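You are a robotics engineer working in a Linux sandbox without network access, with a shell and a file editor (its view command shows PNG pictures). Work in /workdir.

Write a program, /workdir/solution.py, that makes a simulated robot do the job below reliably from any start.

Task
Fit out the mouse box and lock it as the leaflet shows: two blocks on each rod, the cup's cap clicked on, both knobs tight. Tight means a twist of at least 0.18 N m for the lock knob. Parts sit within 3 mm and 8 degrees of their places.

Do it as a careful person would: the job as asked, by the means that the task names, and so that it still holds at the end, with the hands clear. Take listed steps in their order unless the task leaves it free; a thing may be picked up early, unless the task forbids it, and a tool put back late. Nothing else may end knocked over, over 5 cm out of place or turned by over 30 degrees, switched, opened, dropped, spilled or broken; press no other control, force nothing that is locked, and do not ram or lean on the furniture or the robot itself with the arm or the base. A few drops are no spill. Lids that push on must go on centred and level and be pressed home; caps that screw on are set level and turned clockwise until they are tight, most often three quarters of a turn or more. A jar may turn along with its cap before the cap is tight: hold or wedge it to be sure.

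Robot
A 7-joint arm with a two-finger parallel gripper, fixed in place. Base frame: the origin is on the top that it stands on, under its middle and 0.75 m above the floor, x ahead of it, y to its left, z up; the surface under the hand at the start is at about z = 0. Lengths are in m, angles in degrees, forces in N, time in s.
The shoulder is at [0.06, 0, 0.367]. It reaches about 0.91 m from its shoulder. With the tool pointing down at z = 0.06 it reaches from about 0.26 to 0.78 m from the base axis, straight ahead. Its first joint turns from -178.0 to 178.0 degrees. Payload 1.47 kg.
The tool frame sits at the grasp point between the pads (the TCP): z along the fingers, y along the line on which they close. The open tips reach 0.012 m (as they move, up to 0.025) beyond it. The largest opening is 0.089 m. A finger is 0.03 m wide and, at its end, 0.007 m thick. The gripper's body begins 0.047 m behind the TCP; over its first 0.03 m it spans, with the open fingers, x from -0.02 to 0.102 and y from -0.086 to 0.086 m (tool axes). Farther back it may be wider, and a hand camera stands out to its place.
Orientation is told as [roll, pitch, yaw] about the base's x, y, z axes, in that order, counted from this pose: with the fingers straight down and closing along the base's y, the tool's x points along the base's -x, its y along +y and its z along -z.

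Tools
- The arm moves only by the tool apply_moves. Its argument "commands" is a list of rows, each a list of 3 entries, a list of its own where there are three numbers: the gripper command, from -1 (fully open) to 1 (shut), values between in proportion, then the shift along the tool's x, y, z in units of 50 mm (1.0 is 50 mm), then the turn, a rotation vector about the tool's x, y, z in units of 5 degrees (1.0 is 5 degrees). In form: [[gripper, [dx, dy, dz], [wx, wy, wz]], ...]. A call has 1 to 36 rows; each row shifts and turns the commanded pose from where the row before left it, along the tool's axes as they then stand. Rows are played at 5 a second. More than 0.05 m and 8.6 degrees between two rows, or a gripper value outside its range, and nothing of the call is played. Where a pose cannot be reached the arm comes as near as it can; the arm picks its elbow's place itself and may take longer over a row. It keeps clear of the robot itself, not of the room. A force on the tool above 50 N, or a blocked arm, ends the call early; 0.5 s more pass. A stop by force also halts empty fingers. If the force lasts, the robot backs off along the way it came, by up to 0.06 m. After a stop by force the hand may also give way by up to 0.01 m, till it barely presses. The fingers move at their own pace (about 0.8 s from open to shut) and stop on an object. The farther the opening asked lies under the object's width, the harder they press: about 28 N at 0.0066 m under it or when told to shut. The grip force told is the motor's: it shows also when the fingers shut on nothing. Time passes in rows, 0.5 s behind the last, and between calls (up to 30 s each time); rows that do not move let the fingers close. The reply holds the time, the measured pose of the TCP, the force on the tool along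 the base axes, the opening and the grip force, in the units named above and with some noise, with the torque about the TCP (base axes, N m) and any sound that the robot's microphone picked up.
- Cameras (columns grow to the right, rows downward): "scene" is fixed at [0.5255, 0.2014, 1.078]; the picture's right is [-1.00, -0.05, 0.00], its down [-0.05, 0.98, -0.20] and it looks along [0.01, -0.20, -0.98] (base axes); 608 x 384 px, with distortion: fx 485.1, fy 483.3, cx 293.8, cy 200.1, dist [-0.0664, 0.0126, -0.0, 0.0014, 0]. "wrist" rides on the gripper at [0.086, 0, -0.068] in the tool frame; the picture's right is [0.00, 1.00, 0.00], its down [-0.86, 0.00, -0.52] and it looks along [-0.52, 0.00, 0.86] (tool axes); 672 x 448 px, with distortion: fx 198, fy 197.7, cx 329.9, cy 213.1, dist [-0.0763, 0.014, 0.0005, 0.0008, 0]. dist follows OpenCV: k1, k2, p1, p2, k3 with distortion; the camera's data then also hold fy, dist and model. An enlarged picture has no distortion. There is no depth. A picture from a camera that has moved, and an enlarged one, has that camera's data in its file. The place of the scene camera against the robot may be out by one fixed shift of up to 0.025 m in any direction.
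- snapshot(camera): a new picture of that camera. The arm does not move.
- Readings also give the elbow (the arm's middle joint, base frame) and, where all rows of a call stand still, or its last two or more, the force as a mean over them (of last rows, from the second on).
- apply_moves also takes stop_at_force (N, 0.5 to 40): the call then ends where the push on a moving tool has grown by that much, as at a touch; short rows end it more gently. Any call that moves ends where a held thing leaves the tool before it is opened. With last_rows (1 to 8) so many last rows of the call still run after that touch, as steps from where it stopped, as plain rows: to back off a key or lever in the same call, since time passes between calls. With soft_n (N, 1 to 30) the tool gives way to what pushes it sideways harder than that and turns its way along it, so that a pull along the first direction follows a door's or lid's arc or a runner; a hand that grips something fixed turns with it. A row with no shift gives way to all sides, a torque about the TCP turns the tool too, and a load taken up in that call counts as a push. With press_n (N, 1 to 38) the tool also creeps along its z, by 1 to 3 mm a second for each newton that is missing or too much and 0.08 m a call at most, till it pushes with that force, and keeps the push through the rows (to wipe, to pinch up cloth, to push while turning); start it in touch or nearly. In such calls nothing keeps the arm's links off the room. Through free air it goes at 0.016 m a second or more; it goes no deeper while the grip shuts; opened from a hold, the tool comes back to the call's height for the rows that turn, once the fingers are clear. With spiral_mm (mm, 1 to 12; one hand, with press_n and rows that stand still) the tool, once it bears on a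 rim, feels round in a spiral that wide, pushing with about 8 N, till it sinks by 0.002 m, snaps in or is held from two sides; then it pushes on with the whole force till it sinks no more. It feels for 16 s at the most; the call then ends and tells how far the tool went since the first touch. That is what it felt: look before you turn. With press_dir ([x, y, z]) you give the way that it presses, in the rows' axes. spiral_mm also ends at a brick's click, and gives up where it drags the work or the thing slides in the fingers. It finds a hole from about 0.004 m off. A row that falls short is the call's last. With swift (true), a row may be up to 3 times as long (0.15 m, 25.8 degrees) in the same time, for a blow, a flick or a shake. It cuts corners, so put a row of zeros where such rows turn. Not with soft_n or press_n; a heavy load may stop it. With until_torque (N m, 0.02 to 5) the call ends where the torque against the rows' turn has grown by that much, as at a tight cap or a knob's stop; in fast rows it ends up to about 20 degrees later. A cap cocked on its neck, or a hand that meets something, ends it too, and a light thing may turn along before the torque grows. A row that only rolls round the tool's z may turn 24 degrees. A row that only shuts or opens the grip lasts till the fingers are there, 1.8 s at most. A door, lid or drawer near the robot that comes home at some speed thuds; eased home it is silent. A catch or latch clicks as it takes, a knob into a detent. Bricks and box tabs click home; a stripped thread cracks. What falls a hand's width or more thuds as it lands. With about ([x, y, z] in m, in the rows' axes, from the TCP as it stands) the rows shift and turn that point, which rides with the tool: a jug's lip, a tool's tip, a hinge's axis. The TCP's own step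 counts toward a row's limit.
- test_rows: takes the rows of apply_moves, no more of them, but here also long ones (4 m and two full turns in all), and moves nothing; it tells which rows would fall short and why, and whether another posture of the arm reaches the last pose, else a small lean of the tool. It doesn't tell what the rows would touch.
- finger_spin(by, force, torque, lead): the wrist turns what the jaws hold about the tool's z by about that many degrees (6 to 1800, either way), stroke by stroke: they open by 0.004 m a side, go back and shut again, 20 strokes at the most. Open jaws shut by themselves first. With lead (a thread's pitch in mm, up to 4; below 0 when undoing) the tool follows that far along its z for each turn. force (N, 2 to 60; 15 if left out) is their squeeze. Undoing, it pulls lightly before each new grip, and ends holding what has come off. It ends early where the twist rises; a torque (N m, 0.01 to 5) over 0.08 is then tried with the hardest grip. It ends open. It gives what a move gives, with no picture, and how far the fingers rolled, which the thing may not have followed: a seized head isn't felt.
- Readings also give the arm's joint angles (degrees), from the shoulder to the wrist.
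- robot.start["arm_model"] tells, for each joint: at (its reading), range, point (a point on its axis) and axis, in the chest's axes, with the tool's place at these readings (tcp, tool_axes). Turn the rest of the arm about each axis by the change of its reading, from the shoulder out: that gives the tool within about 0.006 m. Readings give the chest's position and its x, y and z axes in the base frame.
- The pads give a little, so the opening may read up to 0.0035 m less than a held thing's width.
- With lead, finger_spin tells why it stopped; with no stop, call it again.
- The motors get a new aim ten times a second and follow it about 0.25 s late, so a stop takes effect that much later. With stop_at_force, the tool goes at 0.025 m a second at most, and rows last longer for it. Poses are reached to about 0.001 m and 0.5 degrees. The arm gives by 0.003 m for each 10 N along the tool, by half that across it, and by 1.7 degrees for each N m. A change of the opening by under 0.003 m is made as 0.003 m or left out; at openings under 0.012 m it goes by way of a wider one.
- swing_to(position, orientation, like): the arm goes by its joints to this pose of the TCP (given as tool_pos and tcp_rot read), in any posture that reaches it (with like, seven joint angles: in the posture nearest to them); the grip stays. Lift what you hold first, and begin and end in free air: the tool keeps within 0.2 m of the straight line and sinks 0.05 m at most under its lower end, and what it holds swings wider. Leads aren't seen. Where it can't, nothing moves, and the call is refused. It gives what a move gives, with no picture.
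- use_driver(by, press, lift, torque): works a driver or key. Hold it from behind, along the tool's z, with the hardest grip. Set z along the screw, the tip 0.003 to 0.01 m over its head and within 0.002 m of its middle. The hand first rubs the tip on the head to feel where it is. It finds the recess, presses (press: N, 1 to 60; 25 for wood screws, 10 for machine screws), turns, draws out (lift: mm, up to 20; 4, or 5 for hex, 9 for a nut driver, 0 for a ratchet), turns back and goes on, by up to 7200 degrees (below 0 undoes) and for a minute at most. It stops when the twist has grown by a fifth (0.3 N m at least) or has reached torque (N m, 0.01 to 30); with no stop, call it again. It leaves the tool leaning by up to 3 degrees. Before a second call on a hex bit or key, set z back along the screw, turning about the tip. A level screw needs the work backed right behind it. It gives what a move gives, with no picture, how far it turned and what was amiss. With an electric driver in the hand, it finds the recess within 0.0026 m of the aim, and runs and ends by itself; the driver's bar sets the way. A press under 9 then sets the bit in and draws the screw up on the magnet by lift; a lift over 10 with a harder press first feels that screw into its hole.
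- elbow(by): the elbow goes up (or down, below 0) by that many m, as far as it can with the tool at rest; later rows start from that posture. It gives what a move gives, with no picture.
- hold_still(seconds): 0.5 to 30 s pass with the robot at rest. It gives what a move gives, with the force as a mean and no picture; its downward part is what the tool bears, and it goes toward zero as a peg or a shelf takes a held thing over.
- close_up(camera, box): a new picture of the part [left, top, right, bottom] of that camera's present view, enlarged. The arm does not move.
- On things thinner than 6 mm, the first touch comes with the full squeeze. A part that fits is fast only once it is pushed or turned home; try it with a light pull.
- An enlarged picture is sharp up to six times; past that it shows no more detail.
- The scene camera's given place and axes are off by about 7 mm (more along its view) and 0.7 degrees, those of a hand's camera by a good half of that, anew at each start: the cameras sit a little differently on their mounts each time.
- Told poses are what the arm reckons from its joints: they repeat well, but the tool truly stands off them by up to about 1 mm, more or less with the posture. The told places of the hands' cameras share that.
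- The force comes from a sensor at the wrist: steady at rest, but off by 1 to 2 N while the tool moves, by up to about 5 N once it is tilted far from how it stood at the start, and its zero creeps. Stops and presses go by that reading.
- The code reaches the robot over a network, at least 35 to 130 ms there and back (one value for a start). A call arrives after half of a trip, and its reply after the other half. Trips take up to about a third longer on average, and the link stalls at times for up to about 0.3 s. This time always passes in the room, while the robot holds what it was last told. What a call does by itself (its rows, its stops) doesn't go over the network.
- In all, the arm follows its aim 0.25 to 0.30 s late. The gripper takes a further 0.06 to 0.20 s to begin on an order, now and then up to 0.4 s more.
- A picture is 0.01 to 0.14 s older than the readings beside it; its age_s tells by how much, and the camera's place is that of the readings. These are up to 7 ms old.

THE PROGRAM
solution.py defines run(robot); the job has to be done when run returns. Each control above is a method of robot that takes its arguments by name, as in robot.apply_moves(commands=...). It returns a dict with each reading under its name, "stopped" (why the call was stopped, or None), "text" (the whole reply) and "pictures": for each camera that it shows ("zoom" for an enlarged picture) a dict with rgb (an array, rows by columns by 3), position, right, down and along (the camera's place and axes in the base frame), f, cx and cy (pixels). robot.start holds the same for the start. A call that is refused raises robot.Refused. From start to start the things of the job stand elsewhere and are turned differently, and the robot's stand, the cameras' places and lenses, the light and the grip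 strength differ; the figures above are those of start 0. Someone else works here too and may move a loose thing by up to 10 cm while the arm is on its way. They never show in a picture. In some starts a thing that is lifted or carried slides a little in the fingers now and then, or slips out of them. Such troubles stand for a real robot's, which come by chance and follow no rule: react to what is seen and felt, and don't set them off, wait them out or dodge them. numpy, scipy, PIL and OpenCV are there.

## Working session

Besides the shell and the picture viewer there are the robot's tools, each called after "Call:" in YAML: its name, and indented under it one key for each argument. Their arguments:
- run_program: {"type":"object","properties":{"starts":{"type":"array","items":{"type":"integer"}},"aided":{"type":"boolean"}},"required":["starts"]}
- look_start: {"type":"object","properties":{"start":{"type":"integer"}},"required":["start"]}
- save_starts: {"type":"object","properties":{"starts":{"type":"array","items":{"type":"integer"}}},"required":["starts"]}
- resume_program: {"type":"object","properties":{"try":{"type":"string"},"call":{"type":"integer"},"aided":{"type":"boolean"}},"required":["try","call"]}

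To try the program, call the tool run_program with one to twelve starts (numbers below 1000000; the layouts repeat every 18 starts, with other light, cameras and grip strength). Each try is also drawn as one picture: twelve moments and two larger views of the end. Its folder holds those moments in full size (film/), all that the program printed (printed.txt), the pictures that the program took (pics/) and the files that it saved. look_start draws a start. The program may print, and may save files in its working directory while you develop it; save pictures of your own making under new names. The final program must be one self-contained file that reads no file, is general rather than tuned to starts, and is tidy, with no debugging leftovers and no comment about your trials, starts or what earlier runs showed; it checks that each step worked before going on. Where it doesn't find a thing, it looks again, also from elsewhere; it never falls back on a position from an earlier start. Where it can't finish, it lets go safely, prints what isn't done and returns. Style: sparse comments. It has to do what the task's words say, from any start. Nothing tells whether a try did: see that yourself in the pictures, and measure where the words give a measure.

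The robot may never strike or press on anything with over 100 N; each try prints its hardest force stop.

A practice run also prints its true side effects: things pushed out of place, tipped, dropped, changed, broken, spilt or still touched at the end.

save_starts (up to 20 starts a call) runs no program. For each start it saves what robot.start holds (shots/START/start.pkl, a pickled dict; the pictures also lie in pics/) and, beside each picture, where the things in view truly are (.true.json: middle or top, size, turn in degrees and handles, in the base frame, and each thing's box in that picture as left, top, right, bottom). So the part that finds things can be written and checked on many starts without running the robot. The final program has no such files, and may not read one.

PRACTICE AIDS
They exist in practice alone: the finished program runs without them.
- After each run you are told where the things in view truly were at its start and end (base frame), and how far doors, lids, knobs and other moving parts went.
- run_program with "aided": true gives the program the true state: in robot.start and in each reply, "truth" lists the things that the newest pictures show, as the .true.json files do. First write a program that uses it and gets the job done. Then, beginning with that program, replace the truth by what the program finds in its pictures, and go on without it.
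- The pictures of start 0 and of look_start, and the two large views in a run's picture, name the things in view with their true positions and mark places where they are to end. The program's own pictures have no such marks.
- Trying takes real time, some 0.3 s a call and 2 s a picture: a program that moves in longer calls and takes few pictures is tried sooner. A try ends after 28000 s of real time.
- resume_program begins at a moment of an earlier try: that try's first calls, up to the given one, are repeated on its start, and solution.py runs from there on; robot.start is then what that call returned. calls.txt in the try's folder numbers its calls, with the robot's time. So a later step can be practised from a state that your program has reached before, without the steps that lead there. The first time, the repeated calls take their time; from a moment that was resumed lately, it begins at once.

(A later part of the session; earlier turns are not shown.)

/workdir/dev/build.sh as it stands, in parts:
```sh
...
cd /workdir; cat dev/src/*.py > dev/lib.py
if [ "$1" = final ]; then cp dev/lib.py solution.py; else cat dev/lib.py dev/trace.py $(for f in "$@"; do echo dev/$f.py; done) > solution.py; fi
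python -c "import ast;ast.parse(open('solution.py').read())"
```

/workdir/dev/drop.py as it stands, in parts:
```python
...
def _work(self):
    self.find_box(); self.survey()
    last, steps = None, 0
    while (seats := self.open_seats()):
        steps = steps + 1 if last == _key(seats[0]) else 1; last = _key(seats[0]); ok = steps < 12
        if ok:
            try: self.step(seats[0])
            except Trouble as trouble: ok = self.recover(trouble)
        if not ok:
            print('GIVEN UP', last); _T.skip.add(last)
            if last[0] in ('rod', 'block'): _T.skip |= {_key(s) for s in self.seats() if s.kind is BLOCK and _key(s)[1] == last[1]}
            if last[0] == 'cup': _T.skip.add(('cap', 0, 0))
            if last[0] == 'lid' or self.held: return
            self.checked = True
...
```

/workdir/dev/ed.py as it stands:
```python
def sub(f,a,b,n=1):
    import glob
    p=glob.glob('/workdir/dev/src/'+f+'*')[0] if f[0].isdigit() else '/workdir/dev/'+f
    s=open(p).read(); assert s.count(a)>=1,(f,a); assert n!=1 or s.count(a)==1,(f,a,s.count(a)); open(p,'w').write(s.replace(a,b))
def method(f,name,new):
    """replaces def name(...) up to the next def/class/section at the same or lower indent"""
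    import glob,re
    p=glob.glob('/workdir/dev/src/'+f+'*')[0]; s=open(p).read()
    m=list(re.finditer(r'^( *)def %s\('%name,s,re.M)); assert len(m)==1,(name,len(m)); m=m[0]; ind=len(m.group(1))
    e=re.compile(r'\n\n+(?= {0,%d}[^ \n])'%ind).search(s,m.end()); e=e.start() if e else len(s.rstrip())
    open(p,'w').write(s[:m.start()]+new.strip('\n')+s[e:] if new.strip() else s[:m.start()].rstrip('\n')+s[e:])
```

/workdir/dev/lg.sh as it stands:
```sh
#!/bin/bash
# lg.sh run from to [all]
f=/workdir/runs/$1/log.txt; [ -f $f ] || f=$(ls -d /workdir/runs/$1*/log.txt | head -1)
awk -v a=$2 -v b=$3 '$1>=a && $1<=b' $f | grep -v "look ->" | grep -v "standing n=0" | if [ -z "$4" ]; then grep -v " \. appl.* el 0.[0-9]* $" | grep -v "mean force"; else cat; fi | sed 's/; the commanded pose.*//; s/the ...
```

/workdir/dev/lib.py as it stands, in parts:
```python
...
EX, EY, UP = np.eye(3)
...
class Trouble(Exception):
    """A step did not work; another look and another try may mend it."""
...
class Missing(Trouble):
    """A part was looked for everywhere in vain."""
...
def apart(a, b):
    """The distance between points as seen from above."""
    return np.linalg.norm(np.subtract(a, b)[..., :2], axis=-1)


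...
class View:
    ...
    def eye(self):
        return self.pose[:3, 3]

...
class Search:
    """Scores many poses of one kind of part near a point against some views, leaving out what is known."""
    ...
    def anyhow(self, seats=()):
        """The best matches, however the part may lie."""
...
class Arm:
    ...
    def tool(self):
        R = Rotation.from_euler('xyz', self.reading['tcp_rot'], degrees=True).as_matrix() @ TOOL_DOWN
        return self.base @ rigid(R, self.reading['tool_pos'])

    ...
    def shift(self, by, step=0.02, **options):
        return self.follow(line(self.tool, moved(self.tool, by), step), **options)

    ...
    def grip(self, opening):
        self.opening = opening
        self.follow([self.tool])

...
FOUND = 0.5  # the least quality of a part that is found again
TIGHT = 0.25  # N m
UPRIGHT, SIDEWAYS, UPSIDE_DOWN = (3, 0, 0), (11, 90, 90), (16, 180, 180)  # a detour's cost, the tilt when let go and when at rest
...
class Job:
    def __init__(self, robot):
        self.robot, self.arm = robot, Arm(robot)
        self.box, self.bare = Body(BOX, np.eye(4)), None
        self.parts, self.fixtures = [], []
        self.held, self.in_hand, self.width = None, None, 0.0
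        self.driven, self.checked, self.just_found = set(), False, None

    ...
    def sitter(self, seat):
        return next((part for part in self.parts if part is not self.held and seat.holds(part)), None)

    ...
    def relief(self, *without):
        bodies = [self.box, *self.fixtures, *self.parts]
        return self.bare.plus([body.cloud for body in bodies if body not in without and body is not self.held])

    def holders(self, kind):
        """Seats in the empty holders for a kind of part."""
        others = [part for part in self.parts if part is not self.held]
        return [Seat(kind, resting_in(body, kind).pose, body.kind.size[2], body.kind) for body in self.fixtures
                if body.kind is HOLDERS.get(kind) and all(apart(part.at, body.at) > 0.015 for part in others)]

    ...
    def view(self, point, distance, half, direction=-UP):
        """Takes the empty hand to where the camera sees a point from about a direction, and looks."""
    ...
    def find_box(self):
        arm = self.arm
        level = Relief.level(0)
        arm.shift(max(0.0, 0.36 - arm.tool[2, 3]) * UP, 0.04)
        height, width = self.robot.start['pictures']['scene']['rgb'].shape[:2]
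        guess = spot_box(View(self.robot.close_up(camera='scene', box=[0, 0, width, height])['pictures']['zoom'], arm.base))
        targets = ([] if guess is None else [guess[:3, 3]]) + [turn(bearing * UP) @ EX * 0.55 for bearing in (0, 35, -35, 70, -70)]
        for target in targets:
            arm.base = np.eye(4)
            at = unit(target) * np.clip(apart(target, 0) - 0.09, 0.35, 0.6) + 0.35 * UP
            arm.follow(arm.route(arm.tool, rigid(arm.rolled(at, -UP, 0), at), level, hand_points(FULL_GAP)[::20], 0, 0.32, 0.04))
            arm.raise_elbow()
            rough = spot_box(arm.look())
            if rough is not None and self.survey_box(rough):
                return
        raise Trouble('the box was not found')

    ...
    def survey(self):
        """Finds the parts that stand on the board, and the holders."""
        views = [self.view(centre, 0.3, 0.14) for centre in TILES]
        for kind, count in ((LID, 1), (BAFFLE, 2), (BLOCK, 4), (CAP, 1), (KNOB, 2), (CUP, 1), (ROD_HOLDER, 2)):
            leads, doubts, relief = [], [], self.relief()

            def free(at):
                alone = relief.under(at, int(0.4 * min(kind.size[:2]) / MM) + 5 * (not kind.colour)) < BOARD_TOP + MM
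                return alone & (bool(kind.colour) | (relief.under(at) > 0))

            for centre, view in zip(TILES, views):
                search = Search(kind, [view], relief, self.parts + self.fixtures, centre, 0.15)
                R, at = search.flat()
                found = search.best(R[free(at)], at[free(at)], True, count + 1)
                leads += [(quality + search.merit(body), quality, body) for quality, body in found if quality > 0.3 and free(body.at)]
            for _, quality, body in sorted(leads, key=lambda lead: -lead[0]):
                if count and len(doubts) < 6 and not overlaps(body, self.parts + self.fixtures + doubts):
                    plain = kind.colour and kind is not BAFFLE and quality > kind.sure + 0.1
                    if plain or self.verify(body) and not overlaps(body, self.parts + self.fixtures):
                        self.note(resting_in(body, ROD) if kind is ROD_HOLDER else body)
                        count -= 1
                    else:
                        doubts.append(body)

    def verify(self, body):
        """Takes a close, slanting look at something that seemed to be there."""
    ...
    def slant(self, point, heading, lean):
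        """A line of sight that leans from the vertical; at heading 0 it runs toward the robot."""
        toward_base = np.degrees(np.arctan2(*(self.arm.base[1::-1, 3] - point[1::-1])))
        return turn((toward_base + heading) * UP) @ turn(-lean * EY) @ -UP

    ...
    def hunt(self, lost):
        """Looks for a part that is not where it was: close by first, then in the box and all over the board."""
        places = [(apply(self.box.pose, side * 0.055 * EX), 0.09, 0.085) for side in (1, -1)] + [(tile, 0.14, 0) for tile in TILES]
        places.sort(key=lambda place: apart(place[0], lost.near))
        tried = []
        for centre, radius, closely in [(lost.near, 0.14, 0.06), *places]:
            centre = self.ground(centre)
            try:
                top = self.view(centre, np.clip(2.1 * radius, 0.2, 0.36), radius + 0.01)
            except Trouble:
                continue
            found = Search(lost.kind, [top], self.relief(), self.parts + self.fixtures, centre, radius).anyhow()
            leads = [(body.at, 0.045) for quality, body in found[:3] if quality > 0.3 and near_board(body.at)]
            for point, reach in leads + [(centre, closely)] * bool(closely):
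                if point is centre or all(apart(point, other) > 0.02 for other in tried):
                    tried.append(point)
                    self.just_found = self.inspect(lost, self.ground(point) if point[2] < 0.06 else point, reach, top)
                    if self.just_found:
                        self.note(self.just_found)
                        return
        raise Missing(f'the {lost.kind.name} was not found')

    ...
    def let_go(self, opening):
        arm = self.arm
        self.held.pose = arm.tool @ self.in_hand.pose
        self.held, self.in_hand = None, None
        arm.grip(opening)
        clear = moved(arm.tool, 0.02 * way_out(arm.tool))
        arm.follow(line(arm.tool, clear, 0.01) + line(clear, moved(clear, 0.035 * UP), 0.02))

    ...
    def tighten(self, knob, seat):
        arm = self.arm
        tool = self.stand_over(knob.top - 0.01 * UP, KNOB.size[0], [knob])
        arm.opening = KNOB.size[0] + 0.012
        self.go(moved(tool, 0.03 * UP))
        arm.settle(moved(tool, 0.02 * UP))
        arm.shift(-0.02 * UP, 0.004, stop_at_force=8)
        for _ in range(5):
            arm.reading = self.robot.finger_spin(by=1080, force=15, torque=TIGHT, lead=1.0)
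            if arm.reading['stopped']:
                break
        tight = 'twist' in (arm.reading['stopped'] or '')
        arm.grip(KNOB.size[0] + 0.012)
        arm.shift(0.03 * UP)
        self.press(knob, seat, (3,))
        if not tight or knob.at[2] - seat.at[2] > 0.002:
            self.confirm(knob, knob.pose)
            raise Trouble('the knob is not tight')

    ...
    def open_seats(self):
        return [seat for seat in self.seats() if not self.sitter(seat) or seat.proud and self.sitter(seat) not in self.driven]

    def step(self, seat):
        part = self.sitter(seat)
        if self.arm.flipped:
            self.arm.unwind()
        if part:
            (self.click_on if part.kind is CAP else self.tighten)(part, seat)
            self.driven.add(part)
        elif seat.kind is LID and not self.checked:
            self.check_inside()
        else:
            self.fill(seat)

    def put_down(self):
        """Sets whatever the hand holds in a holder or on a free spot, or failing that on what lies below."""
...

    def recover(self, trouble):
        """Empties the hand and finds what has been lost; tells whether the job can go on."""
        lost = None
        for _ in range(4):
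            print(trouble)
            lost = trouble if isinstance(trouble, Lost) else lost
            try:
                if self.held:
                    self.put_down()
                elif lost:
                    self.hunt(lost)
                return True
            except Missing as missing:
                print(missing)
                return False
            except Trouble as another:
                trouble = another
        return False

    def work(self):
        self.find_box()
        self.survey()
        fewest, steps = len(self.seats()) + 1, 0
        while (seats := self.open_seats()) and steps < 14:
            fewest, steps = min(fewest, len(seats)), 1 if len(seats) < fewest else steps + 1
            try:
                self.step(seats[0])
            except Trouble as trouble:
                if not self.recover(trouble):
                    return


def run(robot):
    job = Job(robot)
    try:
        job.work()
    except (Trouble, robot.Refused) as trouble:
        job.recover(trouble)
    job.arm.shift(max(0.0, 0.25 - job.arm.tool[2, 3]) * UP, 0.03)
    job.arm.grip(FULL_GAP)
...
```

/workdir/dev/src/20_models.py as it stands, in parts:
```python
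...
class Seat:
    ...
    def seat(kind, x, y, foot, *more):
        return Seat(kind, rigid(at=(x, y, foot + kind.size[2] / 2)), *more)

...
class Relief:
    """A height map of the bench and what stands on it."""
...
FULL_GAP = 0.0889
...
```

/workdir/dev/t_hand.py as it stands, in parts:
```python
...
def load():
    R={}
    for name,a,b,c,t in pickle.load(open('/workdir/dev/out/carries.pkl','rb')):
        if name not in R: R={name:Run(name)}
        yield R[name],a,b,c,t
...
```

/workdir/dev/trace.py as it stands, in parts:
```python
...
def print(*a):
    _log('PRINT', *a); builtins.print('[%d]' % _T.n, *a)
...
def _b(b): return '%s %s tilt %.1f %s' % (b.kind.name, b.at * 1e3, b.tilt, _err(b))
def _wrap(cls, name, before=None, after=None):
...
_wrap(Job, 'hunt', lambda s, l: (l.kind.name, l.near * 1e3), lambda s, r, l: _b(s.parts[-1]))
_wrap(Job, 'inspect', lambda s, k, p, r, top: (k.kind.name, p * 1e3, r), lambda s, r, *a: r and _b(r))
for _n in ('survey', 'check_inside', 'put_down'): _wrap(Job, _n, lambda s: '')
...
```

```bash
cd /workdir; W=230 dev/lg.sh 019_start39 345 440 | sed 's/ J \[[^]]*\] el 0.[0-9]*//' | grep -v " \. \|look ->" | head -80; grep -n PRINT runs/019_start39/log.txt
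```

```text
353   69    best -> rod standing n=5860 0.49 [-156.  -63.   29.] t0; 0.12 [-181.  -81.   29.] t0; 0.02 [-138.  -45.    8.] t90; 0.01 [-138.  -46.    8.] t90
353   71    best -> rod fallen n=84000 0.36 [-209. -140.    8.] t85; 0.30 [-203. -140.    9.] t82; 0.28 [-197. -140.    7.] t88; 0.15 [-189. -141.    7.] t90; 0.12 [-188. -141.    7.] t90
353   71   inspect -> None
353   71   inspect ('rod', array([-125.9,  -53.8,   38.3]), 0.06)
362   72    best -> rod standing n=22301 0.28 [-135.    8.   29.] t0; -1.26 [-135.    8.   52.] t0; -1.34 [-70. -75.  31.] t90; -5.01 [-109.   -0.   84.] t90
362   74    best -> rod fallen n=84000 0.47 [-135.    6.   26.] t25; 0.37 [-135.    9.   38.] t10; 0.35 [-135.    9.   39.] t9; 0.29 [-135.    6.   26.] t17; 0.28 [-134.   15.   30.] t49
362   74   inspect -> None
365   74   best -> rod standing n=29681 0.47 [ -9. -51.  55.] t0; 0.37 [-68. -34.  55.] t0; 0.09 [-70. -34.  67.] t0; -4.88 [-108.   -8.  105.] t0
365   75   best -> rod fallen n=66000 0.50 [ -79. -149.   66.] t23; 0.28 [ -85. -150.   62.] t55; 0.18 [ -87. -150.   61.] t40; -0.32 [ -86. -148.   66.] t54; -0.78 [ -79. -147.   71.] t23
365   75   inspect ('rod', array([ -78.7, -149.5,   65.9]), 0.045)
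374   76    best -> rod standing n=4258 0.15 [-115. -141.    8.] t90; 0.06 [-100. -138.    8.] t90; -0.02 [-115. -136.    8.] t90; -0.19 [ -99. -142.   10.] t90
374   78    best -> rod fallen n=72000 0.38 [ -88. -156.   49.] t49; 0.30 [-109. -197.  161.] t12; 0.21 [ -87. -157.   48.] t48; 0.12 [ -81. -157.   46.] t84; 0.08 [ -86. -157.   46.] t81
374   78   inspect -> None
374   78   inspect ('rod', array([ -9. , -51.2,  41. ]), 0.045)
384   79    best -> rod standing n=16408 -1.22 [ 21. -77.  31.] t90; -1.30 [-30. -76.  31.] t90; -1.31 [-44. -76.  31.] t90; -1.39 [ -1. -77.  31.] t90
384   80    best -> rod fallen n=78000 0.30 [  3. -51.  49.] t16; 0.24 [  3. -56.  31.] t42; -0.48 [ 19. -77.  31.] t76; -0.93 [ 34. -78.  34.] t77; -0.97 [ 34. -78.  34.] t78
384   80   inspect -> None
384   80   inspect ('rod', array([-68.4, -34.1,  41. ]), 0.045)
393   82    best -> rod standing n=10864 0.57 [-111.  -34.   31.] t90; -0.03 [-111.  -47.   52.] t0; -0.19 [-111.  -18.   52.] t0; -1.47 [-56. -76.  31.] t90
393   84    best -> rod fallen n=78000 -1.74 [-50. -77.  39.] t77; -2.48 [-110.   -8.   81.] t37; -2.96 [-110.   -7.   77.] t66; -3.15 [-109.   -6.   78.] t69; -3.37 [-110.   -1.   95.] t12
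393   84   inspect -> rod [-111.1  -33.6   31.2] tilt 90.0 err [43.7 29.4  2.9] tilt 0
393   84   note -> rod [-111.1  -33.6   31.2] tilt 90.0 err [43.7 29.4  2.9] tilt 0
393   84  hunt -> rod [-111.1  -33.6   31.2] tilt 90.0 err [43.7 29.4  2.9] tilt 0
393   86  fetch rod [-111.1  -33.6   31.2] tilt 90.0 err [43.7 29.4  2.9] tilt 0
393   89   drag rod [-111.1  -33.6   31.2] tilt 90.0 err [43.7 29.4  2.9] tilt 0
401   92   drag -> [-167.5  -13.1   31.2]
401   92  PRINT the rod could not be gripped where it lay
401   92  hunt ('rod', array([-167.5,  -13.1,   31.2]))
404   92   best -> rod standing n=28521 0.50 [-235.  -76.   29.] t0; 0.17 [-180.  -72.   29.] t0; -4.63 [-88.  66.  84.] t90; -4.76 [-112.   44.   84.] t90
404   93   best -> rod fallen n=66000 0.55 [-236.  -71.   38.] t16; 0.40 [-236.  -70.   39.] t17; 0.38 [-185.  -70.   40.] t12; 0.37 [-185.  -70.   40.] t10; -4.71 [-96.  68.  82.] t28
404   93   inspect ('rod', array([-236. ,  -70.7,   29.9]), 0.045)
413   94    best -> rod standing n=4168 0.09 [-235.  -77.   29.] t0; 0.01 [-189.  -71.   29.] t0; -0.56 [-229.  -74.   44.] t0; -0.58 [-196.  -83.   23.] t90
413   95    best -> rod fallen n=84000 0.07 [-215. -141.    8.] t81; 0.02 [-258. -141.    7.] t82; -0.14 [-264. -141.    6.] t87; -0.32 [-250. -141.    7.] t76; -0.64 [-233. -141.    6.] t77
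413   95   inspect -> None
413   95   inspect ('rod', array([-167.5,  -13.1,   15. ]), 0.06)
422   97    best -> rod standing n=8892 0.61 [-156.  -63.   29.] t0; -5.11 [-111.  -17.   84.] t90; -5.16 [-111.  -13.   84.] t90; -5.16 [-110.   -5.   84.] t90
422   98    best -> rod fallen n=78000 0.03 [-134.    8.   25.] t66; -3.37 [-110.   26.   79.] t76; -3.84 [-109.   14.   85.] t71; -4.48 [-111.   27.   84.] t86; -5.15 [-110.  -11.   85.] t87
422   98   inspect -> rod [-155.6  -63.4   29. ] tilt 0.0 err [-0.8 -0.4  0.7] tilt 0
422   98   note -> rod [-155.6  -63.4   29. ] tilt 0.0 err [-0.8 -0.4  0.7] tilt 0
422   98  hunt -> rod [-155.6  -63.4   29. ] tilt 0.0 err [-0.8 -0.4  0.7] tilt 0
422   99  fetch rod [-155.6  -63.4   29. ] tilt 0.0 err [-0.8 -0.4  0.7] tilt 0
423   99   reachable -> cost 0.0 to [-65.3 -30.6  55.2] w 6 in hand [ 0.   0.  30.7] lean 0 open 18/18
430   99   look_in_hand -> True 0.42 hand [-1.   0.9 29.6] axis [ -0.4  -0.2 -57.3] rod [-156.2  -63.8   29.7] tilt 0.2 err [-1.4 -0.8  0.3] tilt 0
431   99  deliver rod
433   99   look_in_hand -> True 0.86 hand [-1.   0.5 29.5] axis [ -0.5  -0.1 -57.3] rod [-65.3 -29.8  88.7] tilt 0.2 err [-1.8 -1.3  0.3] tilt 0
433   99   track_box -> [-0.2  0.4  0.5] 0.03 q 0.73
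433   99   mouth -> [0. 0. 0.]
433   99   set_down [-64.2 -28.6  85. ]
439   99   set_down -> True off [-0.5  0.1 -0.8]
178: 92   14  PRINT the baffle cannot be made out in the hand
182: 93   14  PRINT the baffle slipped out
217:118   21  PRINT the baffle slipped out
283:165   38  PRINT the baffle slipped out
339:205   48  PRINT the baffle is not where it was
370:228   54  PRINT the baffle was not between the fingers
535:341   67  PRINT the rod slipped out
608:401   92  PRINT the rod could not be gripped where it lay
1026:684  110  PRINT The box is fitted out and locked.
```

```bash
cd /workdir; grep -n "finger_spin" runs/019_start30/calls.txt | cut -c1-200; grep -n "finge" runs/019_start30/log.txt | cut -c1-600; cat > solution.py <<'E'
import numpy as np
def run(robot):
    z=[0,0,0]
    r=robot.apply_moves(commands=[[1,z,z]]*4); print('gap',r['finger_gap'],r['finger_force'],r['torque'],r['tcp_rot'])
    for s,n in ((1,8),(-1,26)):
        for i in range(n):
            r=robot.apply_moves(commands=[[1,z,[0,0,0.2*s]],[1,z,z],[1,z,z]]); print(s,np.round(r['torque'],3).tolist(),r['tcp_rot'],r['tool_pos'][2],[l for l in r['text'].split('\n') if 'sound' in l or 'crack' in l])
E
```

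```text
332:332 497.4 s finger_spin
333:333 557.4 s finger_spin
334:334 591.1 s finger_spin
371:371 696.6 s finger_spin
372:372 757.5 s finger_spin
373:373 791.1 s finger_spin
552:332   24   . finge 0 {'by': 1080, 'force': 15, 'torque': 0.25, 'lead': 1.0} [120.9  -0.5 121.3] F [-0.8, -0.5, 0.2] gap 41.2 J [58, 44, -27, 94, 26, 49, 165] el 0.55 ['mean force: [-0.88, -0.49, 0.22]', 'fingers rolled: 1070.0', 'strokes: 7']
553:333   24   . finge 0 {'by': 1080, 'force': 15, 'torque': 0.25, 'lead': 1.0} [121.2  -0.9 119.2] F [-1.0, 0.0, 0.3] gap 41.2 J [56, 43, -25, 94, 24, 48, 166] el 0.55 ['mean force: [-1.0, -0.13, 0.2]', 'fingers rolled: 900.0', 'strokes: 6']
554:334   24   . finge 0 {'by': 1080, 'force': 15, 'torque': 0.25, 'lead': 1.0} [120.6  -0.9 118.7] F [-0.8, -0.2, 0.1] gap 41.2 J [23, 42, 15, 95, -13, 46, -15] el 0.55 ['mean force: [-0.82, -0.08, 0.22]', 'fingers rolled: 207.0', 'strokes: 4', 'stopped: the twist at the wrist rose to the torque asked for']
603:371   25   . finge 0 {'by': 1080, 'force': 15, 'torque': 0.25, 'lead': 1.0} [-118.3   -0.1  119. ] F [-0.8, -0.4, 0.2] gap 41.2 J [30, 6, 0, 151, 1, 23, 155] el 0.65 ['mean force: [-0.85, -0.24, 0.18]', 'fingers rolled: 1050.0', 'strokes: 7']
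604:372   25   . finge 0 {'by': 1080, 'force': 15, 'torque': 0.25, 'lead': 1.0} [-118.6    0.1  116.4] F [-0.7, -0.3, 0.1] gap 41.2 J [32, 7, -1, 151, 1, 22, 156] el 0.65 ['mean force: [-0.85, -0.26, 0.05]', 'fingers rolled: 900.0', 'strokes: 6']
605:373   25   . finge 0 {'by': 1080, 'force': 15, 'torque': 0.25, 'lead': 1.0} [-119.    -0.1  115.5] F [-1.1, -0.5, 0.0] gap 41.2 J [10, 7, 19, 151, -5, 22, -27] el 0.65 ['mean force: [-1.16, -0.41, 0.02]', 'fingers rolled: 207.0', 'strokes: 4', 'stopped: the twist at the wrist rose to the torque asked for']
```

Call:
resume_program:
  try: "019_start30"
  call: 334

```text
start 30: the program ran to its end; ended at 635 s after 35 calls; force stops 0; side effects: mouse knob0 is still touched; picture: runs/020_start30/film.png
truly, at the start (base frame, m): baffle middle [0.397, 0.419, 0.03], turned -135.0 degrees; bait rod middle [0.382, 0.085, 0.029], turned -135.0 degrees; bait block middle [0.332, 0.397, 0.013], turned -24.0 degrees; bait block middle [0.301, 0.255, 0.013], turned -43.0 degrees; baffle middle [0.31, 0.331, 0.03], turned -135.0 degrees; bait rod middle [0.343, 0.046, 0.029], turned -135.0 degrees; bait block middle [0.236, 0.177, 0.013], turned 39.0 degrees; bait block middle [0.348, 0.132, 0.013], turned 33.0 degrees; lure cup middle [0.204, 0.277, 0.018], turned -90.0 degrees; box lid middle [0.615, 0.474, 0.017], turned -45.0 degrees; lock knob middle [0.299, 0.057, 0.014], turned -125.0 degrees; lock knob middle [0.269, 0.098, 0.014], turned 74.0 degrees; vented cap middle [0.234, 0.03, 0.01], turned 68.0 degrees; leaflet middle [0.456, -0.067, 0.133], turned -135.0 degrees; blue cold water paddle middle [0.741, 0.105, 0.2], turned to -0.0 degrees (shut 0.0, open 20.0); mouse box middle [0.46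, 0.269, 0.051], turned -135.0 degrees
truly, at the end (base frame, m): box lid middle [0.461, 0.269, 0.093], turned -135.0 degrees; lock knob middle [0.545, 0.354, 0.093], turned -107.0 degrees; lock knob middle [0.269, 0.098, 0.014], turned 74.0 degrees; mouse box middle [0.46, 0.269, 0.051], turned -135.0 degrees; mouse box kit board middle [0.428, 0.301, 0.01], turned -135.0 degrees; blue cold water paddle middle [0.741, 0.105, 0.2], turned to -0.0 degrees (shut 0.0, open 20.0); red hot water paddle middle [0.816, 0.175, 0.2], turned to -0.0 degrees (shut 0.0, open 20.0); drip tray grille middle [0.801, 0.12, 0.028], turned -137.0 degrees; drip tray middle [0.801, 0.12, 0.019], turned -137.0 degrees; leaflet middle [0.456, -0.067, 0.133], turned -135.0 degrees
truly, parts that move: blue cold water paddle turns from 0 (shut) to 20 (open) degrees: -0 at the start, -0 to -0 on the way, -0 at the end; red hot water paddle turns from 0 (shut) to 20 (open) degrees: -0 at the start, -0 to -0 on the way, -0 at the end
gap 0.0272 28.2 [0.04, -0.14, 0.04] [-0.9, 0.0, -121.6]
1 [0.11, -0.09, 0.19] [-0.9, 0.0, -122.4] 0.1192 []
1 [-0.05, -0.22, 0.23] [-0.9, 0.1, -123.3] 0.1192 []
1 [-0.03, -0.2, 0.28] [-0.9, 0.1, -124.3] 0.1192 []
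1 [0.05, -0.16, 0.19] [-0.8, 0.1, -125.2] 0.1192 []
1 [0.17, -0.02, 0.18] [-1.2, -0.1, -126.4] 0.1191 []
1 [0.05, -0.13, 0.25] [-1.2, -0.1, -127.2] 0.1191 []
1 [0.1, -0.11, 0.32] [-1.1, -0.1, -128.3] 0.1191 []
1 [0.23, -0.03, 0.19] [-1.1, 0.0, -129.1] 0.1191 []
-1 [-0.03, -0.18, 0.03] [-1.1, -0.1, -128.7] 0.1191 []
-1 [0.0, -0.16, -0.05] [-0.9, -0.1, -127.6] 0.1191 []
-1 [-0.03, -0.28, -0.03] [-0.9, -0.1, -126.7] 0.1191 []
-1 [0.05, -0.18, 0.01] [-0.8, -0.1, -125.8] 0.119 []
-1 [0.0, -0.21, -0.08] [-0.8, -0.2, -124.9] 0.119 []
-1 [0.07, -0.09, -0.17] [-0.9, 0.2, -124.1] 0.119 []
-1 [0.01, -0.11, -0.09] [-0.9, 0.2, -123.2] 0.119 []
-1 [0.11, -0.01, -0.11] [-0.9, 0.2, -122.0] 0.119 []
-1 [0.09, -0.1, -0.11] [-0.8, 0.2, -121.2] 0.119 []
-1 [0.09, -0.17, -0.28] [-0.8, 0.2, -120.3] 0.119 []
-1 [0.1, -0.24, -0.23] [-0.7, 0.2, -119.0] 0.119 []
-1 [0.07, -0.14, -0.22] [-1.0, 0.0, -118.2] 0.119 []
-1 [0.07, 0.03, -0.16] [-0.9, 0.0, -117.1] 0.119 []
-1 [0.05, -0.04, -0.17] [-0.9, 0.0, -116.1] 0.119 []
-1 [0.03, 0.02, -0.1] [-0.8, 0.0, -115.3] 0.119 []
-1 [0.09, -0.2, -0.23] [-0.9, 0.4, -114.2] 0.119 []
-1 [0.09, -0.2, -0.19] [-0.9, 0.4, -113.0] 0.119 []
-1 [0.01, -0.09, -0.07] [-0.8, 0.4, -112.2] 0.119 []
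-1 [0.13, -0.13, -0.05] [-0.9, 0.3, -111.0] 0.119 []
-1 [0.07, -0.25, -0.09] [-0.9, 0.3, -110.1] 0.119 []
-1 [0.14, -0.13, -0.17] [-0.9, 0.3, -109.0] 0.119 []
-1 [0.11, 0.04, -0.12] [-0.9, 0.3, -108.2] 0.119 []
-1 [0.12, -0.19, -0.11] [-0.9, 0.3, -106.8] 0.119 []
-1 [0.03, -0.02, -0.1] [-0.8, 0.2, -106.0] 0.119 []
-1 [0.06, -0.24, -0.07] [-0.8, 0.2, -105.0] 0.119 []
-1 [0.05, -0.15, -0.05] [-0.8, 0.2, -104.1] 0.119 []
```

```bash
cd /workdir; cat > solution.py <<'E'
import numpy as np
def run(robot):
    z=[0,0,0]
    def mean(n=12):
        rs=[robot.hold_still(seconds=0.5) for _ in range(n)]; t=np.array([r['torque'][2] for r in rs]); return '%.3f +-%.3f yaw %.1f'%(t.mean(),t.std(),rs[-1]['tcp_rot'][2])
    print('open',mean(25)); print(robot.hold_still(seconds=3)['text'])
    r=robot.apply_moves(commands=[[1,z,z]]*4); print('shut',mean(25))
    for by in (1,1,1,2,2,3,5,5,5,5,10,10,10,10,10,10):
        r=robot.apply_moves(commands=[[1,z,[0,0,0.2]]]*by+[[1,z,z]]); print(by,mean(),r['tool_pos'][2],[l for l in r['text'].split('\n') if 'sound' in l or 'crack' in l or 'heard' in l])
E
python - <<'E'
import pickle
V=pickle.load(open('/workdir/runs/019_start30/views.pkl','rb'))
for v in V[-4:]: print(v['n'],[(t['centre'],t['yaw']) for t in v['truth'] if t['name']=='lock knob'])
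E
```

```text
347 [([0.545, 0.354, 0.093], -122.0), ([0.269, 0.098, 0.014], 74.0)]
354 [([0.545, 0.354, 0.093], -122.0), ([0.269, 0.098, 0.014], 74.0)]
357 [([0.545, 0.354, 0.093], -122.0), ([0.375, 0.184, 0.129], 86.0)]
365 [([0.545, 0.354, 0.093], -122.0), ([0.375, 0.184, 0.099], 86.0)]
```

Call:
resume_program:
  try: "019_start30"
  call: 334

```text
start 30: the program ran to its end; ended at 897 s after 260 calls; force stops 0; side effects: mouse knob0 is still touched; picture: runs/021_start30/film.png
truly, at the start (base frame, m): baffle middle [0.397, 0.419, 0.03], turned -135.0 degrees; bait rod middle [0.382, 0.085, 0.029], turned -135.0 degrees; bait block middle [0.332, 0.397, 0.013], turned -24.0 degrees; bait block middle [0.301, 0.255, 0.013], turned -43.0 degrees; baffle middle [0.31, 0.331, 0.03], turned -135.0 degrees; bait rod middle [0.343, 0.046, 0.029], turned -135.0 degrees; bait block middle [0.236, 0.177, 0.013], turned 39.0 degrees; bait block middle [0.348, 0.132, 0.013], turned 33.0 degrees; lure cup middle [0.204, 0.277, 0.018], turned -90.0 degrees; box lid middle [0.615, 0.474, 0.017], turned -45.0 degrees; lock knob middle [0.299, 0.057, 0.014], turned -125.0 degrees; lock knob middle [0.269, 0.098, 0.014], turned 74.0 degrees; vented cap middle [0.234, 0.03, 0.01], turned 68.0 degrees; leaflet middle [0.456, -0.067, 0.133], turned -135.0 degrees; blue cold water paddle middle [0.741, 0.105, 0.2], turned to -0.0 degrees (shut 0.0, open 20.0); mouse box middle [0.46, 0.269, 0.051], turned -135.0 degrees
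truly, at the end (base frame, m): box lid middle [0.46, 0.269, 0.093], turned -135.0 degrees; lock knob middle [0.545, 0.353, 0.093], turned -129.0 degrees; lock knob middle [0.269, 0.098, 0.014], turned 74.0 degrees; mouse box middle [0.46, 0.269, 0.051], turned -135.0 degrees; mouse box kit board middle [0.428, 0.301, 0.01], turned -135.0 degrees; blue cold water paddle middle [0.741, 0.105, 0.2], turned to -0.0 degrees (shut 0.0, open 20.0); red hot water paddle middle [0.816, 0.175, 0.2], turned to -0.0 degrees (shut 0.0, open 20.0); drip tray grille middle [0.801, 0.12, 0.028], turned -137.0 degrees; drip tray middle [0.801, 0.12, 0.019], turned -137.0 degrees; leaflet middle [0.456, -0.067, 0.133], turned -135.0 degrees
truly, parts that move: blue cold water paddle turns from 0 (shut) to 20 (open) degrees: -0 at the start, -0 to -0 on the way, -0 at the end; red hot water paddle turns from 0 (shut) to 20 (open) degrees: -0 at the start, -0 to -0 on the way, -0 at the end
open 0.015 +-0.005 yaw -121.6
clock: 622.3
tool_pos: [0.5445, 0.3524, 0.1192]
tcp_rot: [-0.9, 0.0, -121.6]
contact_force: [-0.7, -0.2, 0.4]
mean force: [-0.66, -0.24, 0.23]
torque: [0.04, -0.11, 0.01]
finger_gap: 0.0412
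finger_force: 0.1
joint angles: [23.0, 41.5, 15.2, 95.0, -12.8, 45.7, -14.8]
elbow: [0.268, 0.1031, 0.553]
chest position: [0.0001, 0.0001, 0.3668]
chest axes: [[1.0, 0.0, 0.0], [0.0, 1.0, 0.0], [0.0, 0.0, 1.0]]
shut 0.012 +-0.052 yaw -121.7
1 0.067 +-0.048 yaw -122.7 0.1192 []
1 0.083 +-0.046 yaw -123.5 0.1192 []
1 0.087 +-0.081 yaw -124.4 0.1191 []
2 0.091 +-0.071 yaw -126.6 0.119 []
2 0.150 +-0.086 yaw -128.8 0.1189 []
3 0.142 +-0.078 yaw -131.6 0.1189 []
5 0.077 +-0.063 yaw -136.5 0.1189 []
5 0.027 +-0.082 yaw -141.7 0.1191 []
5 -0.049 +-0.076 yaw -146.8 0.1194 []
5 -0.081 +-0.066 yaw -152.1 0.1197 []
10 0.119 +-0.056 yaw -161.5 0.1197 []
10 0.037 +-0.085 yaw -171.8 0.1197 []
10 -0.060 +-0.054 yaw 178.2 0.1196 []
10 0.120 +-0.043 yaw 168.5 0.1195 []
10 0.079 +-0.054 yaw 158.5 0.1195 []
10 -0.019 +-0.055 yaw 148.0 0.1194 []
```

```bash
cd /workdir; cat > solution.py <<'E'
import numpy as np
def run(robot):
    z=[0,0,0]
    def knob():
        t=robot.snapshot(camera='wrist')['truth']; t=t['things'] if isinstance(t,dict) else t
        return [(k['centre'],k['yaw']) for k in t if k['name']=='lock knob' and k['centre'][2]>0.05]
    def ex(r): return [l for l in r['text'].split('\n') if l.split(':')[0] not in ('clock','tool_pos','contact_force','finger_gap','finger_force','joint angles','elbow','chest position','chest axes','mean force') and 'truth' not in l[:8]]
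    print(knob())
    for tq in (0.2,0.25,0.25,0.3,0.35,0.4,0.5,0.7,1.0,2.0):
        r=robot.finger_spin(by=90,force=15,torque=tq,lead=1.0); print(tq,ex(r),knob())
E
```

```text
(no output)
```

Call:
resume_program:
  try: "019_start30"
  call: 334
  aided: true

```text
start 30: the program ran to its end; ended at 724 s after 21 calls; force stops 0; side effects: none; picture: runs/022_start30/film.png
truly, at the start (base frame, m): baffle middle [0.397, 0.419, 0.03], turned -135.0 degrees; bait rod middle [0.382, 0.085, 0.029], turned -135.0 degrees; bait block middle [0.332, 0.397, 0.013], turned -24.0 degrees; bait block middle [0.301, 0.255, 0.013], turned -43.0 degrees; baffle middle [0.31, 0.331, 0.03], turned -135.0 degrees; bait rod middle [0.343, 0.046, 0.029], turned -135.0 degrees; bait block middle [0.236, 0.177, 0.013], turned 39.0 degrees; bait block middle [0.348, 0.132, 0.013], turned 33.0 degrees; lure cup middle [0.204, 0.277, 0.018], turned -90.0 degrees; box lid middle [0.615, 0.474, 0.017], turned -45.0 degrees; lock knob middle [0.299, 0.057, 0.014], turned -125.0 degrees; lock knob middle [0.269, 0.098, 0.014], turned 74.0 degrees; vented cap middle [0.234, 0.03, 0.01], turned 68.0 degrees; leaflet middle [0.456, -0.067, 0.133], turned -135.0 degrees; blue cold water paddle middle [0.741, 0.105, 0.2], turned to -0.0 degrees (shut 0.0, open 20.0); mouse box middle [0.46, 0.269, 0.051], turned -135.0 degrees
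truly, at the end (base frame, m): box lid middle [0.46, 0.27, 0.093], turned -135.0 degrees; lock knob middle [0.545, 0.353, 0.093], turned -129.0 degrees; lock knob middle [0.269, 0.098, 0.014], turned 74.0 degrees; mouse box middle [0.46, 0.269, 0.051], turned -135.0 degrees; mouse box kit board middle [0.428, 0.301, 0.01], turned -135.0 degrees; blue cold water paddle middle [0.741, 0.105, 0.2], turned to -0.0 degrees (shut 0.0, open 20.0); red hot water paddle middle [0.816, 0.175, 0.2], turned to -0.0 degrees (shut 0.0, open 20.0); drip tray grille middle [0.801, 0.12, 0.028], turned -137.0 degrees; drip tray middle [0.801, 0.12, 0.019], turned -137.0 degrees; leaflet middle [0.456, -0.067, 0.133], turned -135.0 degrees
truly, parts that move: blue cold water paddle turns from 0 (shut) to 20 (open) degrees: -0 at the start, -0 to -0 on the way, -0 at the end; red hot water paddle turns from 0 (shut) to 20 (open) degrees: -0 at the start, -0 to -0 on the way, -0 at the end
[([0.545, 0.354, 0.093], -122.0)]
0.2 ['tcp_rot: [-0.7, 0.0, -122.6]', 'torque: [0.09, -0.1, 0.02]', 'fingers rolled: 1.0', 'strokes: 2', 'stopped: the twist at the wrist rose to the torque asked for'] [([0.545, 0.354, 0.093], -124.0)]
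0.25 ['tcp_rot: [-0.5, 0.0, -125.5]', 'torque: [0.07, -0.11, 0.01]', 'fingers rolled: 1.0', 'strokes: 2', 'stopped: the twist at the wrist rose to the torque asked for'] [([0.545, 0.354, 0.093], -125.0)]
0.25 ['tcp_rot: [-0.3, 0.0, -126.3]', 'torque: [0.07, -0.11, 0.03]', 'fingers rolled: 1.0', 'strokes: 2', 'stopped: the twist at the wrist rose to the torque asked for'] [([0.545, 0.354, 0.093], -125.0)]
0.3 ['tcp_rot: [-0.2, 0.0, -126.3]', 'torque: [0.08, -0.09, 0.02]', 'fingers rolled: 1.0', 'strokes: 2', 'stopped: the twist at the wrist rose to the torque asked for'] [([0.545, 0.354, 0.093], -125.0)]
0.35 ['tcp_rot: [-0.2, 0.0, -128.8]', 'torque: [0.12, -0.13, 0.01]', 'fingers rolled: 1.0', 'strokes: 2', 'stopped: the twist at the wrist rose to the torque asked for'] [([0.545, 0.354, 0.093], -125.0)]
0.4 ['tcp_rot: [0.0, -0.3, 141.2]', 'torque: [0.08, -0.15, 0.01]', 'fingers rolled: 90.0', 'strokes: 2'] [([0.545, 0.354, 0.093], -126.0)]
0.5 ['tcp_rot: [0.3, -0.1, 51.2]', 'torque: [0.06, -0.12, 0.01]', 'fingers rolled: 90.0', 'strokes: 2'] [([0.545, 0.354, 0.093], -127.0)]
0.7 ['tcp_rot: [0.1, -0.3, 81.3]', 'torque: [0.07, -0.17, 0.01]', 'fingers rolled: 90.0', 'strokes: 2'] [([0.545, 0.353, 0.093], -128.0)]
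1.0 ['tcp_rot: [0.2, -0.3, 51.8]', 'torque: [0.07, -0.15, 0.01]', 'fingers rolled: 90.0', 'strokes: 2'] [([0.545, 0.353, 0.093], -128.0)]
2.0 ['tcp_rot: [0.1, -0.6, 82.2]', 'torque: [0.05, -0.11, 0.0]', 'fingers rolled: 90.0', 'strokes: 2'] [([0.545, 0.353, 0.093], -129.0)]
```

```bash
cd /workdir; cp -r dev/src dev/src_019; awk 'length>135 {print FILENAME":"FNR": "length}' dev/src/*.py; cat dev/ed.py; cat dev/lg.sh; grep -h "PRINT" runs/018_*/log.txt | sed 's/^ *[0-9]* *[0-9]* *//' | sort | uniq -c | sort -rn
```

```text
dev/src/20_models.py:129: 137
dev/src/20_models.py:193: 137
dev/src/30_vision.py:81: 144
dev/src/30_vision.py:308: 141
dev/src/40_arm.py:43: 136
dev/src/40_arm.py:163: 143
dev/src/50_plan.py:53: 139
dev/src/60_job.py:4: 136
dev/src/60_job.py:129: 138
dev/src/60_job.py:144: 136
dev/src/60_job.py:246: 140
dev/src/60_job.py:351: 139
dev/src/60_job.py:416: 138
dev/src/60_job.py:426: 148
dev/src/60_job.py:545: 136
def sub(f,a,b,n=1):
    import glob
    p=glob.glob('/workdir/dev/src/'+f+'*')[0] if f[0].isdigit() else '/workdir/dev/'+f
    s=open(p).read(); assert s.count(a)>=1,(f,a); assert n!=1 or s.count(a)==1,(f,a,s.count(a)); open(p,'w').write(s.replace(a,b))
def method(f,name,new):
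    """replaces def name(...) up to the next def/class/section at the same or lower indent"""
    import glob,re
    p=glob.glob('/workdir/dev/src/'+f+'*')[0]; s=open(p).read()
    m=list(re.finditer(r'^( *)def %s\('%name,s,re.M)); assert len(m)==1,(name,len(m)); m=m[0]; ind=len(m.group(1))
    e=re.compile(r'\n\n+(?= {0,%d}[^ \n])'%ind).search(s,m.end()); e=e.start() if e else len(s.rstrip())
    open(p,'w').write(s[:m.start()]+new.strip('\n')+s[e:] if new.strip() else s[:m.start()].rstrip('\n')+s[e:])
#!/bin/bash
# lg.sh run from to [all]
f=/workdir/runs/$1/log.txt; [ -f $f ] || f=$(ls -d /workdir/runs/$1*/log.txt | head -1)
awk -v a=$2 -v b=$3 '$1>=a && $1<=b' $f | grep -v "look ->" | grep -v "standing n=0" | if [ -z "$4" ]; then grep -v " \. appl.* el 0.[0-9]* $" | grep -v "mean force"; else cat; fi | sed 's/; the commanded pose.*//; s/the force on the tool changed by as much as was asked/F/' | cut -c1-${W:-210}
     27 PRINT the baffle could not be gripped where it lay
     22 PRINT the rod could not be gripped where it lay
     10 PRINT the baffle was not between the fingers
      8 PRINT the baffle slipped out
      8 PRINT the baffle is not where it was
      7 PRINT the rod slipped out
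      6 PRINT the rod was not between the fingers
      6 PRINT the rod is not where it was
      6 PRINT the knob slipped out
      6 PRINT The box is fitted out and locked.
      5 PRINT the cap was set down to be gripped anew
      4 PRINT the cup slipped out
      4 PRINT the block slipped out
      4 PRINT GIVEN UP ('rod', -1, 0)
      3 PRINT the knob is not where it was
      3 PRINT GIVEN UP ('baffle', 1, 0)
      3 PRINT GIVEN UP ('baffle', -1, 0)
      2 PRINT the lid slipped out
      2 PRINT the knob was set down to be gripped anew
      2 PRINT the cup was set down to be gripped anew
      2 PRINT the baffle was set down to be gripped anew
      1 PRINT the rod was set down to be gripped anew
      1 PRINT the cup was not found
      1 PRINT the cap slipped out
      1 PRINT the block was set down to be gripped anew
      1 PRINT the block could not be gripped where it lay
      1 PRINT the arm fell short: stopped in row 22: the force on the tool passed its limit at 61 N (the readings are from after the stop); the commanded pose is now the measured one
      1 PRINT the arm fell short: stopped in row 21: the arm was blocked (upper arm on something outside); the commanded pose is now the measured one
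      1 PRINT no viewpoint is in reach
      1 PRINT GIVEN UP ('rod', 1, 0)
      1 PRINT GIVEN UP ('cup', 0, 0)
      1 PRINT GIVEN UP ('cap', 0, 0)
```

```bash
cd /workdir; export OMP_NUM_THREADS=1 OPENBLAS_NUM_THREADS=1; python - <<'E'
import sys; sys.path.insert(0,'dev')
from ed import *
sub('60',"TIGHT = 0.25  # N m","SNUG, TIGHT = 0.23, 0.33  # N m: the twist that has to be felt on a knob, and that of the last nip")
sub('60',"""force=15, torque=TIGHT, lead=1.0)
            if arm.reading['stopped']:
                break
        tight = 'twist' in (arm.reading['stopped'] or '')
""","""force=15, torque=SNUG, lead=1.0)
            if arm.reading['stopped']:
                break
        tight = 'twist' in (arm.reading['stopped'] or '')
        if tight:
            arm.reading = self.robot.finger_spin(by=40, force=15, torque=TIGHT, lead=1.0)
""")
sub('60',"self.driven, self.checked, self.just_found = set(), False, None","self.driven, self.surveyed, self.checked, self.just_found = set(), False, False, None")
sub('60',"""        if part:
            (self.click_on""","""        if not self.surveyed:
            self.find_box()
            self.survey()
        elif part:
            (self.click_on""")
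sub('60',"""        arm = self.arm
        level = Relief.level(0)
""","""        arm, level = self.arm, Relief.level(0)
        arm.base, self.parts, self.fixtures = np.eye(4), [], []
""")
sub('60',"""        raise Trouble('the box was not found')""","""        raise Missing('the box was not found')""")
sub('60',"""                        doubts.append(body)
""","""                        doubts.append(body)
        self.surveyed = True
""")
method('60','recover','''
    def recover(self, trouble):
        """Empties the hand and finds what has been lost; tells whether the job can go on."""
        lost = None
        for _ in range(5):
            print(trouble)
            if isinstance(trouble, Missing):
                break
            lost = trouble if isinstance(trouble, Lost) else lost
            try:
                if self.held:
                    self.put_down()
                elif lost:
                    self.hunt(lost)
                return True
            except (Trouble, self.robot.Refused) as another:
                trouble = another
        return False
''')
method('60','work','''
    def work(self):
        """Takes the leaflet's steps in turn, as long as they make headway."""
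        fewest, steps = len(self.seats()) + 1, 0
        while (seats := self.open_seats()) and steps < 14:
            fewest, steps = min(fewest, len(seats)), 1 if len(seats) < fewest else steps + 1
            try:
                self.step(seats[0])
            except (Trouble, self.robot.Refused) as trouble:
                if not self.recover(trouble):
                    return

    def withdraw(self):
        arm = self.arm
        if self.held:
            arm.shift(-arm.tool[2, 3] * UP, 0.004, stop_at_force=5)
            self.let_go(min(self.width + 0.012, FULL_GAP))
        arm.shift(max(0.0, 0.25 - arm.tool[2, 3]) * UP, 0.03)
        arm.grip(FULL_GAP)
''')
method('60','run','''
def run(robot):
    job = Job(robot)
    job.work()
    job.withdraw()
    left = [seat.kind.name for seat in job.open_seats()]
    print('Not done: ' + ', '.join(left) if left else 'The box is fitted out and locked.')
''')
method('60','inspect','''
    def inspect(self, lost, point, radius, top, headings):
        """Looks for a part near a point from three more sides; returns the best match's quality and body."""
        kind, views = lost.kind, [top]
        half = radius + kind.size.max() / 2
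        for heading in headings:
            with contextlib.suppress(Trouble):
                views.append(self.view(point, max(0.19, 2 * half), half, self.slant(point, heading, 24)))
        seats = [seat for seat in self.seats() + self.holders(kind)
                 if seat.kind is kind and apart(seat.at, point) < half and not self.sitter(seat)]
        found = Search(kind, views, self.relief(), self.parts + self.fixtures, point, radius).anyhow(seats) if len(views) > 2 else []
        return max(found, key=lambda lead: lead[0] + 0.06 * lead[1].axis @ lost.axis, default=(0, None))

    def make_out(self, lost, point, radius, top):
        """The part if it is near a point, else None. A doubtful match gets a closer look from other sides."""
        quality, body = self.inspect(lost, point, radius, top, (-60, 180, 60))
        if abs(quality - FOUND) < 0.11:
            second, other = self.inspect(lost, body.at, 0.025, top, (120, 0, -120))
            if second > FOUND + 0.11:
                return other
            quality = (quality + second) / 2 if other and apart(other.at, body.at) < 0.01 else 0
        return body if quality > FOUND else None
''')
sub('60',"self.just_found = self.inspect(lost,","self.just_found = self.make_out(lost,")
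sub('trace.py',"_wrap(Job, 'inspect', lambda s, k, p, r, top: (k.kind.name, p * 1e3, r), lambda s, r, *a: r and _b(r))","_wrap(Job, 'inspect', lambda s, k, p, r, top, h: (k.kind.name, p * 1e3, r), lambda s, r, *a: r[1] and '%.2f %s' % (r[0], _b(r[1])))")
sub('drop.py',"except Trouble as trouble: ok","except (Trouble, self.robot.Refused) as trouble: ok")
E
sed -n 129p dev/src/20_models.py; sed -n 193p dev/src/20_models.py;  awk 'length>132 {print FILENAME":"FNR": "$0}' dev/src/*.py | cut -d/ -f3-
```

```text
    return Kind('baffle', 2 * half, skin(-half, half, 0.7 * MM), (hull,), np.zeros((0, 9)), sketch, core, 'orange', pinches, False, True)
        if body.kind is not self.kind or apart(body.at, self.at) > 3 * MM or not -3 * MM < body.at[2] - self.at[2] < self.proud + 3 * MM:
20_models.py:129:     return Kind('baffle', 2 * half, skin(-half, half, 0.7 * MM), (hull,), np.zeros((0, 9)), sketch, core, 'orange', pinches, False, True)
20_models.py:193:         if body.kind is not self.kind or apart(body.at, self.at) > 3 * MM or not -3 * MM < body.at[2] - self.at[2] < self.proud + 3 * MM:
30_vision.py:78:         return cv2.resize(np.float32(depths[np.arange(len(rays)), first]).reshape(-1, len(np.arange(1.5, width, 4))), (width, height))
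30_vision.py:81:         """The pixels that a part near a point could take up: those of its colour, thin bright or bluish lines for a rod, else the pale ones."""
30_vision.py:108:                  'yellow': (gb > 0.55) & (rg < 0.3 * gb + 0.02) & (rg > -0.1), 'orange': (rg > 0.33) & (gb > 0.38) & (rg > 0.42 * gb)}
30_vision.py:308:     around = np.vstack([grid(span(-0.1, 0.1, 0.04), [-0.085, 0.085], [0.075]), grid([-0.122, 0.122], [-0.055, -0.03, 0.03, 0.055], [0.075])])
40_arm.py:43:             elbow = shoulder + along * direction + unit(np.cross(direction, side)) * np.sqrt((self.upper_arm ** 2 - along ** 2).clip(0))
40_arm.py:163:             size = np.clip(half * self.lens['f'] / depth * np.sqrt(1 + slope @ slope), height / 12, height / 2) * np.array([width / height, 1])
50_plan.py:53:             grips += [Grip(rigid(pinch.frame) @ rigid(R, at), pinch.width, cost, len(ways)) for at, cost in zip(places[fair], costs[fair])]
50_plan.py:156:     """Ways to slide a part under the fingertips to where it can be gripped, the best first: the tool's pose on it, and the change."""
60_job.py:4: TILES = np.array([(x, y, 0.01) for x, ys in zip((0.29, 0.1, -0.1, -0.29), itertools.cycle([(-0.03, 0.14), (0.14, -0.03)])) for y in ys])
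60_job.py:31:                and abs(body.at[2] - other.at[2]) < 0.01 or body.kind is other.kind and apart(body.at, other.at) < body.kind.size[0] / 2
60_job.py:129:         costs = (angle(R @ SIGHT, direction) / 10) ** 2 + (angle(R[..., 2], -UP) / 40) ** 2 + (angles[:, 1] / 20) ** 2 + arm.strain(at, R)
60_job.py:144:         costs = self.arm.strain(tools[:, :3, 3], tools[:, :3, :3]) + crowding(tools, hand_points(gap), self.relief(*without)).clip(0, 5)
60_job.py:213:                 leads += [(quality + search.merit(body), quality, body) for quality, body in found if quality > 0.3 and free(body.at)]
60_job.py:247:         if part.kind in HOLDERS and part.tilt < 8 and part.at[2] < 0.035 and all(apart(part.at, body.at) > 0.015 for body in self.fixtures):
60_job.py:263:         found = Search(kind, views, self.relief(), self.parts + self.fixtures, point, radius).anyhow(seats) if len(views) > 2 else []
60_job.py:361:                 arm.follow(line(arm.tool, change @ arm.tool, 0.003, 4), stop_at_force=12, press_n=4, press_dir=(-arm.tool[2, :3]).tolist())
60_job.py:426:             slides = np.outer(range(-18, 12, 2), way_out(view.tool)) if thin else grid(range(-12, 13, 4), [0], range(-12, 13, 3)) @ axes.T
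60_job.py:436:                 quality = fit(view.held, [view], relief, axes * shift, view.tool[:3, :3] * tilt, (3, 2, 1.5, 1, 0.5)[not (thin and doubt):]) - doubt
60_job.py:478:         guide = next((body for body in self.parts + self.fixtures if body.kind is seat.guide and apart(body.at, centre) < 0.01), None)
60_job.py:555:             arm.shift(tool[:3, 3] - (0.004 + 0.0004 * force) * UP - arm.tool[:3, 3], 0.002 if force > 5 else 0.001, stop_at_force=force)
60_job.py:595:             covered = any(other.kind is BLOCK and apart(other.at, part.at) < 0.01 and other.at[2] > part.at[2] for other in self.parts)
```

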